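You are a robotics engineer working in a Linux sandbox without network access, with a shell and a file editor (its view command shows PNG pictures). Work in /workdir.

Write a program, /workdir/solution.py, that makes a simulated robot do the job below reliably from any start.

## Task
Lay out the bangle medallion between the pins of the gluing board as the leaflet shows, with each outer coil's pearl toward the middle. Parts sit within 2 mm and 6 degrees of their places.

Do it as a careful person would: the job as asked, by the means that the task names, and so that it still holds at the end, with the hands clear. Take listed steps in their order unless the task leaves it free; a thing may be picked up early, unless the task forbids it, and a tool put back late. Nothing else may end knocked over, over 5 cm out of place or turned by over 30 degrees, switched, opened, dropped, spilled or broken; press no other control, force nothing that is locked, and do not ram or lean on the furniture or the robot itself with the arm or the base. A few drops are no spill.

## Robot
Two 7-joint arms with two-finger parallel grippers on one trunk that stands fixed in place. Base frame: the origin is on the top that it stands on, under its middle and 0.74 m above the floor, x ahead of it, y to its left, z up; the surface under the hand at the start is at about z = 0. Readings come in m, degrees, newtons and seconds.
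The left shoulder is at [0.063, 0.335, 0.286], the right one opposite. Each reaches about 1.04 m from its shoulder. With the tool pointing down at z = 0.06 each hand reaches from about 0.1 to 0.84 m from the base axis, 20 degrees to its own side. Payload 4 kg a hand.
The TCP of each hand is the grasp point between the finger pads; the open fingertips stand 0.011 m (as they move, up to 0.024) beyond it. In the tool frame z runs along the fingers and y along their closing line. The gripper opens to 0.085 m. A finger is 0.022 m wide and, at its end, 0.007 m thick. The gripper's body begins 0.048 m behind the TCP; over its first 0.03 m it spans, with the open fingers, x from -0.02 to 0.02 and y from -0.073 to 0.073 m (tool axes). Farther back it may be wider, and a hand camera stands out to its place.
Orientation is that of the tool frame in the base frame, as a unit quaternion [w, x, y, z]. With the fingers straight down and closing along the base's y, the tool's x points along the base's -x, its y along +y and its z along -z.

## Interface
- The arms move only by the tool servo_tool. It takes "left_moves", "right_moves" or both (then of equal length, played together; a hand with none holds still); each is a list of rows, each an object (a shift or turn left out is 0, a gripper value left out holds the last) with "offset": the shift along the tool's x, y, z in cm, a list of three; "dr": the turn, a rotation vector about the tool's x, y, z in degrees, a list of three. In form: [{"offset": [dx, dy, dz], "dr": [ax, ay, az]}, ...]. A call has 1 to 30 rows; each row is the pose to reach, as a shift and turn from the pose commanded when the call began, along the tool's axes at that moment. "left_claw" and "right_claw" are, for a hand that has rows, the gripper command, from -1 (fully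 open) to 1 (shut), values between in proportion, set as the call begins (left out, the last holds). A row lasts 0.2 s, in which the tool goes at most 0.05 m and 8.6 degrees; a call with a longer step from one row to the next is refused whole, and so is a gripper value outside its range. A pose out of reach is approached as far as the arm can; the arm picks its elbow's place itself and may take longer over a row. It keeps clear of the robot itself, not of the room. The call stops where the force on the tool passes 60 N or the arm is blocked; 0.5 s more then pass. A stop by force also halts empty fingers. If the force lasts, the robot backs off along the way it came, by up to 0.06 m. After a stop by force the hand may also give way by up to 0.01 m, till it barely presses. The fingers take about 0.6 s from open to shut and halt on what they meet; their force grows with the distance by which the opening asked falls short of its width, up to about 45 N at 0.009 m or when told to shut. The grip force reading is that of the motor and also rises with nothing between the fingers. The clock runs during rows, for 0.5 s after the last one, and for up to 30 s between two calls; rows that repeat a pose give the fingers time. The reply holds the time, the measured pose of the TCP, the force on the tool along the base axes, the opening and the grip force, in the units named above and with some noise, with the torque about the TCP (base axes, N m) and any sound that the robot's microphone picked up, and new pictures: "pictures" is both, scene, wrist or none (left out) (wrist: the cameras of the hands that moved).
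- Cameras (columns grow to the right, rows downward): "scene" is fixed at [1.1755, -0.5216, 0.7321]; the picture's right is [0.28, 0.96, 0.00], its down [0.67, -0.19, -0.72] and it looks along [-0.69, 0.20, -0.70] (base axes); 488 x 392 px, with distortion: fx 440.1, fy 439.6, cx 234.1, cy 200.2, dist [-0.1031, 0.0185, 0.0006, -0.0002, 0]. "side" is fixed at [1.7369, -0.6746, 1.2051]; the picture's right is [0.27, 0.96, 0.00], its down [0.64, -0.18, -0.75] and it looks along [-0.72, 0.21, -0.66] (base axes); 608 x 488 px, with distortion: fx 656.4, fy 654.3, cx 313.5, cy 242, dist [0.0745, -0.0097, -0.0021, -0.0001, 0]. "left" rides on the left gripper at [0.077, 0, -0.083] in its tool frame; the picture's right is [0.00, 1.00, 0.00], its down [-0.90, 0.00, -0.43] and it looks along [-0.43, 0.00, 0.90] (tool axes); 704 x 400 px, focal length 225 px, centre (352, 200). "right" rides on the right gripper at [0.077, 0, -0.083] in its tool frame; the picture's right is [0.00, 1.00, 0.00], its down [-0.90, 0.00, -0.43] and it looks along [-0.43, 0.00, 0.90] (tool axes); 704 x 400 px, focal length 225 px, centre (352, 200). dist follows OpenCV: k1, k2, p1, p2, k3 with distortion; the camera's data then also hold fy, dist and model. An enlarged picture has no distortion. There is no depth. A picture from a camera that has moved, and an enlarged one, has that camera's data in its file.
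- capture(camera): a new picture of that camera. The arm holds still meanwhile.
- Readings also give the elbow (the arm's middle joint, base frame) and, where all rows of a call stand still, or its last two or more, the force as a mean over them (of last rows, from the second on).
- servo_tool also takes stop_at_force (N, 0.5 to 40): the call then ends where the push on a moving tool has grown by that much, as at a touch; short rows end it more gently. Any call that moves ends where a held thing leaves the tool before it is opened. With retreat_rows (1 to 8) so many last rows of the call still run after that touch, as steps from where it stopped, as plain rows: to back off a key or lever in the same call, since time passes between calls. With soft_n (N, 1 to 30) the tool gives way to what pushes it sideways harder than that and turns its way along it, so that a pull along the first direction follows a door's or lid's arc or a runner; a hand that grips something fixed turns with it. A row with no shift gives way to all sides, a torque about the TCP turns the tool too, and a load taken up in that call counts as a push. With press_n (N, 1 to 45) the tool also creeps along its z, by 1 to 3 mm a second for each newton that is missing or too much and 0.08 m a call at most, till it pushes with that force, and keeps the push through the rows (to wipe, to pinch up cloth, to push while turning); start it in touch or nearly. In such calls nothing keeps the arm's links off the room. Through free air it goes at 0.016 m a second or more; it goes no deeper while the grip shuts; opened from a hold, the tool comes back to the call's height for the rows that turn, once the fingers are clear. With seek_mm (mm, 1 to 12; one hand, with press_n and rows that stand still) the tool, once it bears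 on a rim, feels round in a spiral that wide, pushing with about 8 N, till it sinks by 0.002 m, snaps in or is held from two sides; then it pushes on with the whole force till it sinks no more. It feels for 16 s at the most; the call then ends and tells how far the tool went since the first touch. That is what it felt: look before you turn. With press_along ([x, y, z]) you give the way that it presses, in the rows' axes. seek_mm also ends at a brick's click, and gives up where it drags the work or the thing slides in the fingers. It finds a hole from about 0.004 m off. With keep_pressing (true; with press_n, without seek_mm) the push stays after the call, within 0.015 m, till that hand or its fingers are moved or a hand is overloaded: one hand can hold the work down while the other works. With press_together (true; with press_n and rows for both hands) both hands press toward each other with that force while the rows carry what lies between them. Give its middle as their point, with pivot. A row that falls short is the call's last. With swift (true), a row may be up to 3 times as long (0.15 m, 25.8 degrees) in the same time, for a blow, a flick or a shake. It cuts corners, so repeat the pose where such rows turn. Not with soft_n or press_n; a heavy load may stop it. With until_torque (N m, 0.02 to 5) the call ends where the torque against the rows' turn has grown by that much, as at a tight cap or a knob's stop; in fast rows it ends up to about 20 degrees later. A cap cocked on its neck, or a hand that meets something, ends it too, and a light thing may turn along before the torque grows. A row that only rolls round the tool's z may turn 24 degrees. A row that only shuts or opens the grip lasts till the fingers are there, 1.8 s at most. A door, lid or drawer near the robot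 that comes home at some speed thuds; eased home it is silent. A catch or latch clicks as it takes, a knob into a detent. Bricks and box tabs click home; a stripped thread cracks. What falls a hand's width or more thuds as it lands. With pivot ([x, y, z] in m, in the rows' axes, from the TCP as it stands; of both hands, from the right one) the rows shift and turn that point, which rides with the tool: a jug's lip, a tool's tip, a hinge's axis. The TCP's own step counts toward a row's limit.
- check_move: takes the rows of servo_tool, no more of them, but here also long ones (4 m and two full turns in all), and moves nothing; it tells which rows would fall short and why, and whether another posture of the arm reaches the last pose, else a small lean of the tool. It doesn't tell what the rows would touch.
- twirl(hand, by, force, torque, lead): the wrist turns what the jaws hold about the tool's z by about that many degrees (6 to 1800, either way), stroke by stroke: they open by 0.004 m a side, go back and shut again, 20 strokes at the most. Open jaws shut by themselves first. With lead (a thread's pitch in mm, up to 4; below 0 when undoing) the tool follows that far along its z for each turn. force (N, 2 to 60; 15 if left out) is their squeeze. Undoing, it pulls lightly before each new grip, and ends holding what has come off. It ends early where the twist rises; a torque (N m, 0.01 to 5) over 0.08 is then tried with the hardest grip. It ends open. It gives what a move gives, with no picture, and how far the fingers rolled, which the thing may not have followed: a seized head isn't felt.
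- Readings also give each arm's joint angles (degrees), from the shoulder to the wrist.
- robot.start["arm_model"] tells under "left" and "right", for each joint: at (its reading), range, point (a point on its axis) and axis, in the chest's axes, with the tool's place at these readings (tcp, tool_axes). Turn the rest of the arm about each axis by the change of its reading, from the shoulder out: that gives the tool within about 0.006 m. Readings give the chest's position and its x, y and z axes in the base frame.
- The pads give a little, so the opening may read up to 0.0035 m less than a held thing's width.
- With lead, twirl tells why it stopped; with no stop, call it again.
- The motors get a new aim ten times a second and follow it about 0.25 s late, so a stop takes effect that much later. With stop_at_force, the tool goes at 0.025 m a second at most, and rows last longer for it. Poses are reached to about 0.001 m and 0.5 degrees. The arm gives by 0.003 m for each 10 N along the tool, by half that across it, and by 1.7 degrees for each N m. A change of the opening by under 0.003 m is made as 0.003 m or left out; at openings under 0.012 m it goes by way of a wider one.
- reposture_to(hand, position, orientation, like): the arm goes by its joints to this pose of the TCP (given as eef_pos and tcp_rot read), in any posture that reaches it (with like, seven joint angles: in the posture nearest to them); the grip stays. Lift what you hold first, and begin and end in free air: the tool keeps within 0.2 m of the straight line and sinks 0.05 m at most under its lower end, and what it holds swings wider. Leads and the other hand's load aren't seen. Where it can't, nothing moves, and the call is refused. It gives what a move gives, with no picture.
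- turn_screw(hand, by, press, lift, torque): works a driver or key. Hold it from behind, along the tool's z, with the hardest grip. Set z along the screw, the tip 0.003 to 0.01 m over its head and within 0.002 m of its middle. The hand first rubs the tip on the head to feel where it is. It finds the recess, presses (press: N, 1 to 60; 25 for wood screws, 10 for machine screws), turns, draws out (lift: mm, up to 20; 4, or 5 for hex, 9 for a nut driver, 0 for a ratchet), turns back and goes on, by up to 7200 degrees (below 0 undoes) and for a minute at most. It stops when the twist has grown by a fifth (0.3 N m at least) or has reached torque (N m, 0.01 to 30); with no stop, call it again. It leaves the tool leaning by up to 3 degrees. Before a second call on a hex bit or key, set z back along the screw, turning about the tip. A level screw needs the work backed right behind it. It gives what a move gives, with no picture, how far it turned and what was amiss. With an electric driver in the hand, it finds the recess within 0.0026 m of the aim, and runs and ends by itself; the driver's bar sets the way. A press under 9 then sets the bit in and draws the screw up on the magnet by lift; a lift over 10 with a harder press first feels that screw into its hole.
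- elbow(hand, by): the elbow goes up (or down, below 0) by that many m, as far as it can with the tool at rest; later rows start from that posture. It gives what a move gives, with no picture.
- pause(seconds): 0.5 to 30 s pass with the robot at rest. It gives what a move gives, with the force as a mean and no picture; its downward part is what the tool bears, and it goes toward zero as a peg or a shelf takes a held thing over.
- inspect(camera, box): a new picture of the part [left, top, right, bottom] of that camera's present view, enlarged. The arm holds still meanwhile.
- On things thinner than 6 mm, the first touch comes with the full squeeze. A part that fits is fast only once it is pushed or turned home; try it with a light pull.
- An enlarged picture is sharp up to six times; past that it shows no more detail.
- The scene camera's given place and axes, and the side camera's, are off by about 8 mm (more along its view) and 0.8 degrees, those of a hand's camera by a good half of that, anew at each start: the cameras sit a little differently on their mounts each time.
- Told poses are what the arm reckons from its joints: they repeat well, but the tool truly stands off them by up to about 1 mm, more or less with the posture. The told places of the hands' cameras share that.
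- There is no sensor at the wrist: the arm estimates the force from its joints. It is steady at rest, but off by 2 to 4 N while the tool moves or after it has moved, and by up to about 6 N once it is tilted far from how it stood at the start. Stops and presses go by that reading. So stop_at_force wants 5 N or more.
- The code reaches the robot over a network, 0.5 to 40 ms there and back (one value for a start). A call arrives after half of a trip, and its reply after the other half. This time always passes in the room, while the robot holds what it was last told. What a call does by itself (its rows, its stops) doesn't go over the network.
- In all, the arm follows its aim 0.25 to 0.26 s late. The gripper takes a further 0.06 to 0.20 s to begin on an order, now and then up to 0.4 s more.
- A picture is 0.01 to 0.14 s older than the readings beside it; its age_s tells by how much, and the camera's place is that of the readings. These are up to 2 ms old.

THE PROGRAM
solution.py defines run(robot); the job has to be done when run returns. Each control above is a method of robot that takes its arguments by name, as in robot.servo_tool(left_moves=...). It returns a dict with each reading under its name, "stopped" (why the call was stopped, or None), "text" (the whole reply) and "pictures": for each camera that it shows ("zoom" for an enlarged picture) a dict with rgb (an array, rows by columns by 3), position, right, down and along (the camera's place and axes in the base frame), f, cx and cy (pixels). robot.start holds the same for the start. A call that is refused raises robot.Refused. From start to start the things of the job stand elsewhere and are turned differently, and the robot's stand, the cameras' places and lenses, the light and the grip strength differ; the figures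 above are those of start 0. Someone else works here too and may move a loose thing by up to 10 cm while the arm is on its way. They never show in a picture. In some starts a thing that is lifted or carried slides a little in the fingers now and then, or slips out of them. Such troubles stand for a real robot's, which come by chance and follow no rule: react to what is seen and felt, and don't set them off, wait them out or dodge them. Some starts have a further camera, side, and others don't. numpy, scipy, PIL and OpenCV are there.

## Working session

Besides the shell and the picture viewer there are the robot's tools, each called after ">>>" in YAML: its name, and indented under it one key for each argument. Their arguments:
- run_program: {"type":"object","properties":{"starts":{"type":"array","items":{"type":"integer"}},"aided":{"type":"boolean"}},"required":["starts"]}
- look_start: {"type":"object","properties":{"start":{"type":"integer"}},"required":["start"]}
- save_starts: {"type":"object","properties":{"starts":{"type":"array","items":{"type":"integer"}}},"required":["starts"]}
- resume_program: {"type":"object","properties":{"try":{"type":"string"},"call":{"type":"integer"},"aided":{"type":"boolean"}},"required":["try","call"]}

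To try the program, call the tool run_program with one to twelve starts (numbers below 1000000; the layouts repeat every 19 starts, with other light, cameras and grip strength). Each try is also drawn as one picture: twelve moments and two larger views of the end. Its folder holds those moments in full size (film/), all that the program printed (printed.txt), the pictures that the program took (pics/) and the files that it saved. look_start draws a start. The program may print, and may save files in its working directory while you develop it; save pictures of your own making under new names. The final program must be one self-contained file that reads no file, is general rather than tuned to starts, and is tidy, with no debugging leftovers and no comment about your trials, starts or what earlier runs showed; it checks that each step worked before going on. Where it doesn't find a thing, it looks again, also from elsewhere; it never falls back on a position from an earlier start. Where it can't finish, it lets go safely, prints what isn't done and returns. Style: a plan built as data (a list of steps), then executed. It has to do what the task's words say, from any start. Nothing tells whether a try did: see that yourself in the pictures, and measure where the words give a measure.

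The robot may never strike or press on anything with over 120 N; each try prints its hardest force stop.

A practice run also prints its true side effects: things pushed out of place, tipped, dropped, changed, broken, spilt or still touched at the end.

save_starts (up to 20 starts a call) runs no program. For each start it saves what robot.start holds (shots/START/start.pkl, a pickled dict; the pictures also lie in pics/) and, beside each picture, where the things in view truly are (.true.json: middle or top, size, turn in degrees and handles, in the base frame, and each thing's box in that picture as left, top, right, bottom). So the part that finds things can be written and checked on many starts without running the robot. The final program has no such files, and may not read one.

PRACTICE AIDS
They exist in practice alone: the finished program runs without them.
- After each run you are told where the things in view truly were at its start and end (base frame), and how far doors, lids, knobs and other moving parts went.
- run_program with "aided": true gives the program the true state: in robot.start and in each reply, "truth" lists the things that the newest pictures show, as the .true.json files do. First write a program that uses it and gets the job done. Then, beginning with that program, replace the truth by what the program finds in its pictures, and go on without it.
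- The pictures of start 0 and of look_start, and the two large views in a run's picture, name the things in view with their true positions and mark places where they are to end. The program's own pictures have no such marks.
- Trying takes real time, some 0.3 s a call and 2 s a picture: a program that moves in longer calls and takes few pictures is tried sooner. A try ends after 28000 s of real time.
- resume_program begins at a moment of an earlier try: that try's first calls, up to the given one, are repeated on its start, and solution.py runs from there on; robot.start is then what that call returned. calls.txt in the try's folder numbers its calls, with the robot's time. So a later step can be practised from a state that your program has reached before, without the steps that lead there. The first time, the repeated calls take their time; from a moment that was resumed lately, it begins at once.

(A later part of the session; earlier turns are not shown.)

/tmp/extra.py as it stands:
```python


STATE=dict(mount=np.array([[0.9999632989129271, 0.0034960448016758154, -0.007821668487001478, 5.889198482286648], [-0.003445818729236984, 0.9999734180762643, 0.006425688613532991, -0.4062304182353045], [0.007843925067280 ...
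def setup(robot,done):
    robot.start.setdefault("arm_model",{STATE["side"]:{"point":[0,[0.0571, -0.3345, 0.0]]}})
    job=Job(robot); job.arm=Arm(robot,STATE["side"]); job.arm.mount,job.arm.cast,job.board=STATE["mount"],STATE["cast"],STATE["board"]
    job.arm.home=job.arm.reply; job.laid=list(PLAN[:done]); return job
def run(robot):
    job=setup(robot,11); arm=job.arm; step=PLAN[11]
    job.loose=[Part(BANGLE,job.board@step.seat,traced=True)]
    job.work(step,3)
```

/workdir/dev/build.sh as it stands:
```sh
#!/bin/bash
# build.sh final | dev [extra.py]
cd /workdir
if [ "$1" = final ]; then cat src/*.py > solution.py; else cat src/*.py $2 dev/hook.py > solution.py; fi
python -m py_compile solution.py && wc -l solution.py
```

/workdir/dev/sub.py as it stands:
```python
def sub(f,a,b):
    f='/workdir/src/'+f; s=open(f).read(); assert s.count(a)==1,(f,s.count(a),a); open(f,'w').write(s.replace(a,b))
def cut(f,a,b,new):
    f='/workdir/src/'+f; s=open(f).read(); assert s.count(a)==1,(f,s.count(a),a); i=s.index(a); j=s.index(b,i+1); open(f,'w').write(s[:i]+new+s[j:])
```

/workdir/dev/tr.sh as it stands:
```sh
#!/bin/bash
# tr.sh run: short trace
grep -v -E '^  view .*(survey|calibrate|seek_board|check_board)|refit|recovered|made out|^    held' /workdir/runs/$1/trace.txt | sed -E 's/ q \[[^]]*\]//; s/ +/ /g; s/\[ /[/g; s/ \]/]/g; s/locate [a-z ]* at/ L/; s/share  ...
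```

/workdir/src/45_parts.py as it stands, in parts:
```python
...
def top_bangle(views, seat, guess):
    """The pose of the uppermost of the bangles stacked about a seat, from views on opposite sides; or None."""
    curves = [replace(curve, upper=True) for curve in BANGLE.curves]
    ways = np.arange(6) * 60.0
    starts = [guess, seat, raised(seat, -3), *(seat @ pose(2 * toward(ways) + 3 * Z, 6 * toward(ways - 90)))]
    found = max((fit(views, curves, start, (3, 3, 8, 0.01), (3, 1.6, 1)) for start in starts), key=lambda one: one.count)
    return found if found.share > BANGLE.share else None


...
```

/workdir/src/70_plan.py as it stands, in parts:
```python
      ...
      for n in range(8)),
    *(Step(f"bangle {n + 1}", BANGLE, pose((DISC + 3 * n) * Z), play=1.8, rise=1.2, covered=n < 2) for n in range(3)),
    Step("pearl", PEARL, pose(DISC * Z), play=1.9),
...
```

```bash
cd /workdir; for s in 41 43 46 52; do echo "#### $s"; W=125 dev/tr.sh 029_start$s | grep -B9 "seated coil.*False" | grep -v "^ view\|^--" | head -64 | awk '/seated/{n++} 1' | grep -E "^  L|seated|lower|picked|board" | cut -c1-125 | head -34; done
```

```text
#### 41
 board [496.37 -451.52 18.07] -135.22 0.60/248
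  L [496.4 -502.4 49] yaw 89.0 lean 0.1 moved [-0.5 -1.1 0.3] -0.7 0.93/115 T d[0.4 -1.4] z1 dyaw -1.0
 lower True err [0.1 0.4 0.1] F [0.8 0.3 0.7]
  L [496.4 -500.4 18.8] yaw 88.6 lean 0.1 moved [0.2 0.3 -0.5] -1.2 0.94/116 T d[0.4 -0.4] z-0 dyaw -1.4
 board [496.52 -451.24 18.01] -135.19 0.62/237
  L [496.2 -501.8 18.3] yaw 89.8 lean 0.0 moved [-0 -0.8 0.2] 0.0 0.99/123 T d[0.2 -0.8] z0 dyaw -1.2
 seated coil 2 False [-1 0.2 0.3] lean 0.0 yaw -0.0
  L [496.1 -501.9 18.1] yaw 90.1 lean 0.0 moved [-0.1 -0.1 -0.2] 0.3 1.00/124 T d[0.1 -0.9] z0 dyaw -0.9
 board [496.72 -451.43 18.32] -135.13 0.76/253
  L [496.1 -502 18.2] yaw 90.1 lean 0.0 moved [-0 -0.1 0.1] 0.0 1.00/124 T d[0.1 -1] z0 dyaw -0.9
 seated coil 2 False [-1.1 0.5 -0.2] lean 0.0 yaw 0.2
 board [496.52 -451.5 17.85] -135.16 0.71/189
  L [496.7 -402 48.5] yaw -87.3 lean 0.4 moved [0 -0.1 0.1] 2.8 0.96/119 T d[0.7 0] z1 dyaw 1.7
 lower True err [-0.1 -0.1 0.4] F [0.6 -0.9 3.3]
  L [496.6 -401.5 17.6] yaw -89.8 lean 0.3 moved [-0 0.6 -1] 0.5 0.94/117 T d[-0.4 0.5] z-0 dyaw 0.2 tilt 2
 board [496.44 -451.39 17.86] -135.21 0.73/168
  L [496.4 -402.9 18] yaw -89.4 lean 0.0 moved [-0.3 -0.9 0.2] 0.7 0.98/121 T d[0.4 1.1] z0 dyaw -0.4 tilt 2
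 seated coil 6 False [1 -0.2 0.1] lean 0.0 yaw 0.8
  L [496 -402.7 18.8] yaw -89.6 lean 0.0 moved [-0.4 0.2 0.8] -0.2 1.00/124 T d[-0 1.3] z1 dyaw -0.6 tilt 2
 board [495.89 -451.45 18.26] -135.23 0.80/160
  L [495.8 -403.2 18.9] yaw -89.6 lean 0.0 moved [-0.1 -0.5 0.1] -0.0 1.00/124 T d[-0.2 0.8] z1 dyaw -0.6 tilt 2
 seated coil 6 False [1.2 -0.2 0.6] lean 0.0 yaw 0.6
 board [496.22 -451.61 18] -135.16 0.73/208
  L [460.6 -417.6 49.1] yaw -41.8 lean 0.1 moved [-0.1 0.1 0.2] 3.3 0.93/115 T d[-0.4 0.4] z0 dyaw 2.2
 lower True err [-0.3 -0.3 -0.5] F [1.1 0.6 0.5]
  L [461.2 -416.7 23.8] yaw -43.3 lean 0.1 moved [0.2 0.1 -0.2] 1.8 0.92/114 T d[-0.8 0.3] z-0 dyaw 2.7
 board [496.52 -451.41 17.82] -135.18 0.83/209
  L [462 -416 18.4] yaw -39.9 lean 0.0 moved [0.6 0.5 0.4] 5.2 0.97/120 T d[-0 0] z0 dyaw 1.1
 seated coil 7 False [0 0.4 0.5] lean 0.0 yaw 5.3
  L [461.4 -416 18.4] yaw -40.9 lean 0.0 moved [-0.6 0 0.1] -1.0 1.00/124 T d[-0.6 0] z0 dyaw 0.1
 board [496.24 -451.55 18.21] -135.11 0.75/153
  L [461.3 -416 18.5] yaw -40.9 lean 0.0 moved [-0 -0 0.1] -0.0 1.00/124 T d[-0.7 0] z1 dyaw 0.1
 seated coil 7 False [-0.3 0.4 0.3] lean 0.0 yaw 4.2
#### 43
 board [521.86 425.5 17.76] -45.05 0.52/175
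  L [487.8 461.3 47.8] yaw -44.3 lean 0.1 moved [0.6 0.3 -0.2] 0.7 0.90/112 T d[-0.2 0.3] z-0 dyaw -2.3
 lower True err [0.3 -0 0.1] F [-0.4 2 -1.1]
  L [487.1 460.6 18.5] yaw -41.0 lean 0.1 moved [-0 0.1 0.2] 4.2 0.90/112 T d[-0.9 0.6] z-1 dyaw 1.0
 board [521.96 425.66 17.92] -45.02 0.55/168
  L [486.9 461 18.4] yaw -40.3 lean 0.0 moved [0 0.5 0.7] 4.7 0.98/122 T d[-1.1 1] z0 dyaw 0.7
 seated coil 5 False [-0.3 0.2 0.5] lean 0.0 yaw 4.7
  L [487.3 460.4 18.2] yaw -40.6 lean 0.0 moved [0.4 -0.7 -0.3] -0.3 1.00/124 T d[-0.7 0.4] z0 dyaw 0.4
 board [521.94 425.52 17.76] -44.96 0.83/260
  L [487.3 460.4 18.1] yaw -40.8 lean 0.0 moved [0 0 -0] -0.3 1.00/124 T d[-0.7 0.4] z0 dyaw 0.2
 seated coil 5 False [0.4 0.2 0.4] lean 0.0 yaw 4.2
 board [521.89 425.47 17.58] -45.02 0.73/197
  L [470.9 425.7 47.5] yaw 18.4 lean 0.0 moved [-0.7 -1.1 -0] 19.0 0.91/113 T d[-0.1 -0.3] z0 dyaw 1.4
 lower True err [-0 0.4 -0.6] F [-1.5 0.1 0.8]
  L [472.6 426 22.5] yaw -0.3 lean 0.3 moved [0 0.1 0.1] -0.5 0.97/120 T d[-0.4 0] z1 dyaw 1.7
 board [521.98 425.39 17.06] -45.00 0.76/173
  L [472.3 425.6 17.9] yaw -4.0 lean 0.0 moved [-0.1 0.1 0.3] -4.0 0.99/123 T d[-0.7 -0.4] z-0 dyaw -0.0
 seated coil 6 False [-0.2 0.2 0.8] lean 0.0 yaw -4.0
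  L [471.7 425.9 18.3] yaw -3.8 lean 0.0 moved [-0.6 0.3 0.4] 0.3 0.99/123 T d[-1.3 -0.1] z0 dyaw 0.2
 board [521.64 425.45 17.58] -45.03 0.90/177
  L [471.6 425.8 18.3] yaw -4.0 lean 0.0 moved [-0.1 -0 -0.1] -0.2 1.00/124 T d[-1.4 -0.2] z0 dyaw -0.0
 seated coil 6 False [-0.5 0.4 0.7] lean 0.0 yaw -4.0
 board [522.07 425.5 17.38] -45.02 0.65/175
  L [521.6 374.7 46.1] yaw 89.9 lean 0.4 moved [-0.9 -1.7 -0.3] -0.2 0.99/123 T d[-0.4 -1.3] z-1 dyaw -0.1 tilt 1
 lower True err [0.2 0.3 -0.3] F [-0.1 0.8 0]
  L [522.3 376.2 18.1] yaw 90.0 lean 0.4 moved [-0.1 0 -0.1] 0.0 0.98/122 T d[0.3 -0.8] z0 dyaw 0.0 tilt 1
 board [522.09 425.67 17.55] -45.04 0.68/159
  L [523.1 376 18.5] yaw 89.7 lean 0.0 moved [1.1 0 1.1] -0.2 0.98/122 T d[0.1 -1] z0 dyaw -0.3
 seated coil 8 False [-0.1 -1.1 0.9] lean 0.0 yaw -0.2
#### 46
 board [486.52 461.76 17.98] -45.07 0.74/296
  L [521.8 427.6 48.5] yaw 137.2 lean 0.2 moved [0 0.5 0.3] 2.5 0.93/115 T d[0.8 0.6] z1 dyaw 2.2
 lower True err [0.3 0.1 0.2] F [-1.2 0 1.1]
  L [521.8 426.8 18.6] yaw 136.6 lean 0.3 moved [0.1 0 -0] 1.5 0.90/112 T d[-0.2 -0.2] z1 dyaw 2.6
 board [486.41 461.41 18.04] -45.06 0.84/311
  L [521.7 425.9 18.6] yaw 140.2 lean 0.0 moved [0.3 -0.8 0.6] 5.2 1.00/124 T d[-0.3 -0.1] z1 dyaw 1.2
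 seated coil 1 False [-0.6 0.1 0.6] lean 0.0 yaw 5.2
  L [522.3 425.9 18.3] yaw 138.7 lean 0.0 moved [0.5 -0.1 -0.3] -1.5 1.00/124 T d[0.3 -0.1] z0 dyaw -0.3
 board [486.54 461.67 17.8] -45.05 0.89/295
  L [522.3 425.9 18.3] yaw 138.7 lean 0.0 moved [0.1 0.1 0] -0.0 1.00/124 T d[0.3 -0.1] z0 dyaw -0.3
 seated coil 1 False [-1.1 -0.1 0.5] lean 0.0 yaw 3.7
 board [486.76 461.53 18.16] -45.09 0.51/233
  L [520.8 428.1 48] yaw 131.3 lean 1.8 moved [-0.7 1.3 -0.1] -3.8 0.95/118 T d[-0.2 0.1] z-1 dyaw -2.7
 lower True err [0.6 -0.1 0.9] F [-0.1 -0.3 0.1]
  L [522.5 426.4 19.8] yaw 135.7 lean 0.2 moved [0.2 0.1 0.3] 1.0 0.96/119 T d[0.5 -0.6] z1 dyaw 0.7 tilt 1
 board [486.49 461.48 18.45] -45.08 0.52/218
  L [521.7 425.5 18.8] yaw 134.9 lean 0.0 moved [0 -1 0.6] 0.0 0.98/122 T d[0.7 -0.5] z1 dyaw 0.9
 seated coil 1 False [-0.9 0.5 0.3] lean 0.0 yaw -0.0
#### 52
 board [497.92 -451.74 17.37] -134.67 0.47/160
  L [546.7 -452.5 47.7] yaw -179.0 lean 0.0 moved [-0 -0.3 -0] 0.8 0.89/110 T d[1.7 -0.5] z-0 dyaw -2.0
 lower True err [0.1 0.2 -0.6] F [-0.2 -2.5 0.1]
  L [547.9 -451.2 17.7] yaw -176.3 lean 0.4 moved [0.3 0.2 -0.4] 3.5 0.97/120 T d[1.9 -1.2] z-1 dyaw 1.7 tilt 1
 board [497.28 -451.91 17.65] -134.68 0.43/134
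  L [548 -451.6 18.4] yaw -177.2 lean 0.0 moved [0.6 -0.2 1] 2.5 0.98/121 T d[2 -0.6] z0 dyaw 0.8
 seated coil 4 False [-1.3 0 0.7] lean 0.0 yaw 2.5
 lower True err [0.4 -0 0.1] F [-0.4 -2.1 1.7]
  L [533.3 -416.5 18.8] yaw -129.4 lean 0.3 moved [0.4 0.1 -0] 5.5 0.94/117 T d[2.3 0.5] z-0 dyaw 2.6 tilt 1
 lower True err [0.4 0.1 -0.1] F [-1.5 -2 0.7]
  L [532.8 -416.1 19.2] yaw -133.9 lean 0.0 moved [0 0.3 0.8] 0.7 0.90/112 T d[1.8 0.9] z0 dyaw 3.1 tilt 1
 board [497.69 -451.48 17.47] -134.75 0.56/161
  L [531.5 -417.4 18.1] yaw -136.1 lean 2.4 moved [-0.8 -0.8 0.4] -1.3 0.99/123 T d[1.5 0.6] z0 dyaw 0.9 tilt 2
 seated coil 5 False [1.4 0 0.7] lean 2.4 yaw -1.3
  L [531.1 -417.5 18.1] yaw -136.8 lean 2.4 moved [-0.5 -0.1 -0] -0.7 1.00/124 T d[1.1 0.5] z0 dyaw 0.2 tilt 2
 board [497.43 -451.41 17.32] -134.74 0.84/191
  L [531 -417.6 18.2] yaw -136.6 lean 2.4 moved [-0 -0.1 0] 0.2 1.00/124 T d[1 0.4] z0 dyaw 0.4 tilt 2
 seated coil 5 False [1.8 0.1 0.8] lean 2.4 yaw -1.9
 lower True err [0.3 -0.3 0.5] F [-1.2 0.2 2.8]
  L [498.1 -402.6 17.8] yaw -86.3 lean 2.8 moved [0.1 -0.4 -0.3] 3.5 0.97/120 T d[1.1 1.4] z-0 dyaw 1.7 tilt 2
 lower True err [-0.2 0.2 0.2] F [-1.8 -2.4 0.9]
  L [497.6 -401.6 18.7] yaw -87.4 lean 0.1 moved [0.1 0.4 0.8] 2.5 0.96/119 T d[0.6 2.4] z1 dyaw 2.6 tilt 2
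 board [497.72 -451.36 17.47] -134.89 0.40/106
  L [497.5 -403.2 18.3] yaw -89.9 lean 1.8 moved [-0.2 -1.1 1.1] -0.0 0.98/122 T d[1.5 1.8] z0 dyaw 0.1 tilt 2
 seated coil 6 False [1.3 -0.2 0.9] lean 1.8 yaw -0.0
  L [497.1 -403.9 18.2] yaw -90.4 lean 1.8 moved [-0.4 -0.7 -0.2] -0.5 1.00/124 T d[1.1 1.1] z0 dyaw -0.4 tilt 2
 board [497.53 -451.52 17.58] -134.87 0.88/203
  L [497.3 -403.7 18.3] yaw -90.4 lean 1.8 moved [0.2 0.2 0.2] -0.0 1.00/124 T d[1.3 1.3] z0 dyaw -0.4 tilt 2
 seated coil 6 False [1.7 -0.2 0.8] lean 1.8 yaw -0.5
  L [464.3 -465.7 24.8] yaw -17.0 lean 21.7 moved [0.7 5.1 1.8] -16.5 0.84/104 T d[-1.7 -1.7] z7 dyaw 26.0 tilt 24
  L [464.3 -465.7 24.8] yaw -17.1 lean 21.5 moved [0.7 5.1 -1.2] -14.8 0.85/106 T d[-1.7 -1.7] z7 dyaw 25.9 tilt 24
  L [464.6 -465.9 24.6] yaw -42.4 lean 24.0 moved [1 4.9 -1.4] -40.2 0.98/122 T d[-1.4 -1.9] z7 dyaw 0.6 tilt 24
 seated coil 8 False [16.7 -13.7 7.5] lean 24.0 yaw -42.5
```

```bash
cd /workdir; grep -h "seated bangle" runs/029_*/trace.txt | sort | cut -c10-; for s in 0 22 41; do grep "seated pompom\|seated pearl\|seated hanging" runs/029_start$s/trace.txt; done
```

```text
bangle 1 False [ 1.2 -1.2  5.9] lean 9.6 
bangle 1 False [ 1.4 -1.6  5.4] lean 9.6 
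bangle 1 False [-0.1  0.8  5.6] lean 9.2 
bangle 1 False [-0.1  1.1  5.6] lean 9.3 
bangle 1 False [0.4 1.1 5.1] lean 8.6 
bangle 1 False [0.4 1.2 5.1] lean 8.6 
bangle 1 False [0.6 1.9 5.7] lean 9.1 
bangle 1 False [0.7 1.8 5.8] lean 9.2 
bangle 1 True [ 1.  -0.8  0.6] lean 0.0 
bangle 1 True [-0.1  1.3  0.4] lean 0.3 
bangle 1 True [-0.5  0.5  0.4] lean 0.4 
bangle 1 True [-0.5 -0.   0.6] lean 0.3 
bangle 1 True [-0.5 -0.1 -0. ] lean 1.8 
bangle 1 True [-0.6  0.   0.3] lean 0.3 
bangle 1 True [0.1 0.7 0.4] lean 0.3 
bangle 2 False [-0.3 -1.4  3.9] lean 6.0 
bangle 2 False [-0.6 -1.2  4.3] lean 5.9 
bangle 2 False [-0.7  1.3  4. ] lean 6.1 
bangle 2 False [-0.8 -0.6  3.2] lean 5.5 
bangle 2 False [-0.8 -0.7  3.2] lean 5.6 
bangle 2 False [-0.9  1.3  4. ] lean 6.5 
bangle 2 True [ 0.3 -0.7  0.7] lean 0.2 
bangle 2 True [-0.3  0.8  0.5] lean 0.1 
bangle 2 True [-0.6  0.1  0.7] lean 0.3 
bangle 2 True [-0.6  0.6  0.3] lean 0.3 
bangle 2 True [-0.9 -1.   0.6] lean 0.6 
bangle 2 True [-1.3 -0.3  0.5] lean 0.6 
bangle 2 True [0.  0.7 0.5] lean 0.3 
bangle 3 True [ 0.1 -0.5  0.6] lean 0.2 
bangle 3 True [-0.   0.3  0.5] lean 0.5 
bangle 3 True [-0.  0.  1.] lean 0.9 
bangle 3 True [-0.1 -0.4  0.6] lean 0.2 
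bangle 3 True [-0.3 -0.9  0.7] lean 0.5 
bangle 3 True [-0.4 -0.3  0.7] lean 0.6 
bangle 3 True [-0.6 -0.4  0.8] lean 0.6 
bangle 3 True [-0.6 -0.5  0.9] lean 1.3 
bangle 3 True [-1.3 -0.4  0. ] lean 1.9 
bangle 3 True [-1.5 -0.3  0.7] lean 1.2 
bangle 3 True [0.1 0.6 0.4] lean 0.3 
bangle 3 True [0.6 0.5 0.8] lean 0.4 
bangle 3 True [0.6 0.8 0.5] lean 0.5 
bangle 3 True [0.9 0.8 1.1] lean 1.2 
  seated pearl True [ 0.6  0.5 -0.1] lean 0.0 
  seated hanging ring True [-0.1  0.   0.3] lean 0.0 
  seated pompom False [-2.1  2.3 -0.3] lean 0.0 
  seated pompom False [-0.9  2.1  0.3] lean 0.0 
  seated pompom True [-1.2  0.5  0.1] lean 0.0 
  seated pearl True [0.6 0.9 0.6] lean 0.0 
  seated hanging ring True [-0.9  0.4  0.3] lean 0.0 
  seated pompom True [0.7 0.2 0.7] lean 0.0 
  seated pearl True [ 0.9  0.6 -0. ] lean 0.0 
  seated hanging ring True [-0.  -0.5  0. ] lean 0.0 
  seated pompom True [-0.2 -0.   0.1] lean 0.0 
  seated pearl True [1.1 0.9 0.3] lean 0.0 
  seated hanging ring True [-1.5 -0.1  0.2] lean 0.0 
  seated pompom True [ 0.9 -0.   0.5] lean 0.0 
  seated pearl True [ 0.4  0.4 -0. ] lean 0.0 
  seated hanging ring True [ 0.2 -0.1 -0.5] lean 0.0 
  seated pompom True [-0.2  0.2 -0.2] lean 0.0 
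  seated pearl True [0.3 0.8 0.1] lean 0.0 
  seated hanging ring True [-1.5  0.2 -0.3] lean 0.0 
  seated pompom True [0.2 0.4 0.2] lean 0.0 
```

```bash
cd /workdir; W=150 dev/tr.sh 029_start0 | awk '/== pompom/{p=1} /== review/{p=0} p{print}' | head -50; W=150 dev/tr.sh 029_start0 | tail -7
```

```text
== pompom
 view 150 down c441 t495 p[180.9 -417.5 242.9] h-180 tw200 lean20 F [1.4 1.2 0.5] op 85.0/0
  L [156.2 -418 0.1] yaw -0.0 lean 0.0 moved [-0.9 -1.7 0.1] -0.0 0.93/67 T d[0.2 -1] z0
 grip p[164 -410.2 30.1] h45 tw30 lean40 op 51.0 held [-10.9 -0 30.1] cpu 0.4
 view 151 pick c444 t502 p[163.8 -409.8 73.8] h45 tw30 lean40 F [-0.9 3.5 -0.8] op 51.1/0
  L [155.2 -416.8 0.3] yaw -0.0 lean 0.0 moved [-1 1.2 0.2] 0.0 0.99/71 T d[-0.8 0.2] z0
 lower True err [-0.2 0.2 0.1] F [0.4 2.3 0.2]
 picked op 38.6/10 [-11.1 -0 30.1]
 board [496.41 -450.96 17.9] -134.96 0.50/68
 view 153 hold c452 t512 p[554 -380.8 78.4] h105 tw87 lean39 F [-0.8 0.7 -1.4] op 38.6/11
  L [556.6 -391.5 48] yaw 60.1 lean 0.2 moved [-0.4 -0.6 0] -0.0 0.92/66 T d[-0.4 0.5] z0 tilt 1
 lower True err [0.4 -0 0.1] F [1.1 0.7 -1.2]
 view 154 hold c456 t515 p[554.7 -379.6 48.7] h105 tw87 lean40 F [1.1 0.7 -1.2] op 38.6/11
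  L [557.2 -390.5 18.4] yaw 60.0 lean 0.4 moved [-0 0.2 0] -0.0 0.97/70 T d[0.2 -0.5] z0 tilt 1
 board [497.29 -451.59 17.66] -134.97 0.86/78
 lower True err [0.2 0 -0.1] F [1.6 0.7 1.5]
 board [496.88 -451.19 17.16] -134.84 0.65/68
 lower True err [-0.2 -0 0.4] F [0.6 -0.8 -1.4]
 board [496.59 -450.9 17.71] -134.92 0.66/68
 view 158 measure c475 t538 p[556.8 -390.6 73] h-150 tw217 lean0 F [0.9 0.2 -1.2] op 51.9/0
  L [560.1 -390.4 17.4] yaw -134.8 lean 0.0 moved [2.9 0.1 0.2] 0.0 0.96/69 T d[1.1 0.6] z-1
 seated pompom False [-2.1 2.3 -0.3] lean 0.0 
 view 159 down c477 t539 p[500.9 -424.2 99.3] h-150 tw221 lean0 F [2.1 1 -1.2] op 85.0/0
  L [559.3 -390.4 17.6] yaw -134.8 lean 0.0 moved [-0.8 0 0.2] -0.0 0.99/71 T d[0.3 0.6] z-0
 board [496.78 -450.28 17.46] -134.90 1.00/105
 view 161 measure c479 t539 p[501.1 -424 99.2] h-150 tw221 lean0 F [2.1 1 -1.2] op 85.0/0
  L [559.3 -390.5 17.8] yaw -134.8 lean 0.0 moved [0 -0.1 0.2] 0.0 0.99/71 T d[0.3 0.5] z-0
 seated pompom False [-0.9 2.1 0.3] lean 0.0 
 board [496.64 -451.53 17.17] -134.96 0.89/81
 lower True err [-0.2 -0.1 -0.1] F [1.4 0.1 0.2]
 board [496.42 -451.31 17.44] -134.93 0.65/68
 lower True err [-0.2 0.1 -0.2] F [0.3 0.6 0.4]
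 board [496.37 -451.26 17.43] -134.86 0.66/69
 view 165 measure c495 t559 p[557.1 -390 73.2] h-150 tw216 lean0 F [0.5 0.4 -0.9] op 52.3/0
  L [558 -390 17.5] yaw -134.9 lean 0.0 moved [1.1 0.7 0.1] 0.0 0.94/68 T d[1 1] z-0
 seated pompom True [-1.2 0.5 0.1] lean 0.0 
== pompom
 view 202 down c547 t587 p[544.1 -323.6 99.1] h100 tw99 lean0 F [2.4 0.2 0.6] op 85.0/0
  L [556.4 -391.4 17.3] yaw -134.9 lean 0.0 moved [0.3 -0.7 0.1] -0.0 0.94/68 T d[-0.6 -0.4] z-1
 board [496.76 -451.16 16.69] -134.94 1.00/92
 view 204 measure c549 t587 p[544 -323.1 98.5] h100 tw99 lean0 F [2.4 0.2 0.6] op 85.0/0
  L [556.9 -391.2 17.4] yaw -134.9 lean 0.0 moved [0.5 0.2 0.1] 0.0 0.96/69 T d[-0.1 -0.2] z-1
 seated pompom True [0.7 0.2 0.7] lean 0.0 
== pompom
 view 202 down c547 t587 p[544.1 -323.6 99.1] h100 tw99 lean0 F [2.4 0.2 0.6] op 85.0/0
  L [556.4 -391.4 17.3] yaw -134.9 lean 0.0 moved [0.3 -0.7 0.1] -0.0 0.94/68 T d[-0.6 -0.4] z-1
 board [496.76 -451.16 16.69] -134.94 1.00/92
 view 204 measure c549 t587 p[544 -323.1 98.5] h100 tw99 lean0 F [2.4 0.2 0.6] op 85.0/0
  L [556.9 -391.2 17.4] yaw -134.9 lean 0.0 moved [0.5 0.2 0.1] 0.0 0.96/69 T d[-0.1 -0.2] z-1
 seated pompom True [0.7 0.2 0.7] lean 0.0 
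```

```bash
cd /workdir/dev; cat > e.py <<'E'
from sub import *
sub('45_parts.py','replace(curve, upper=True)','replace(curve, upper=True, swell=1.5 * curve.side)')
sub('70_plan.py','play=1.8, rise=1.2,','play=1.8, rise=1.0,')
E
python e.py; cd ..
rm -rf runs/00*/pics runs/01[0-5]*/pics; dev/build.sh dev
```

```text
1565 solution.py
```

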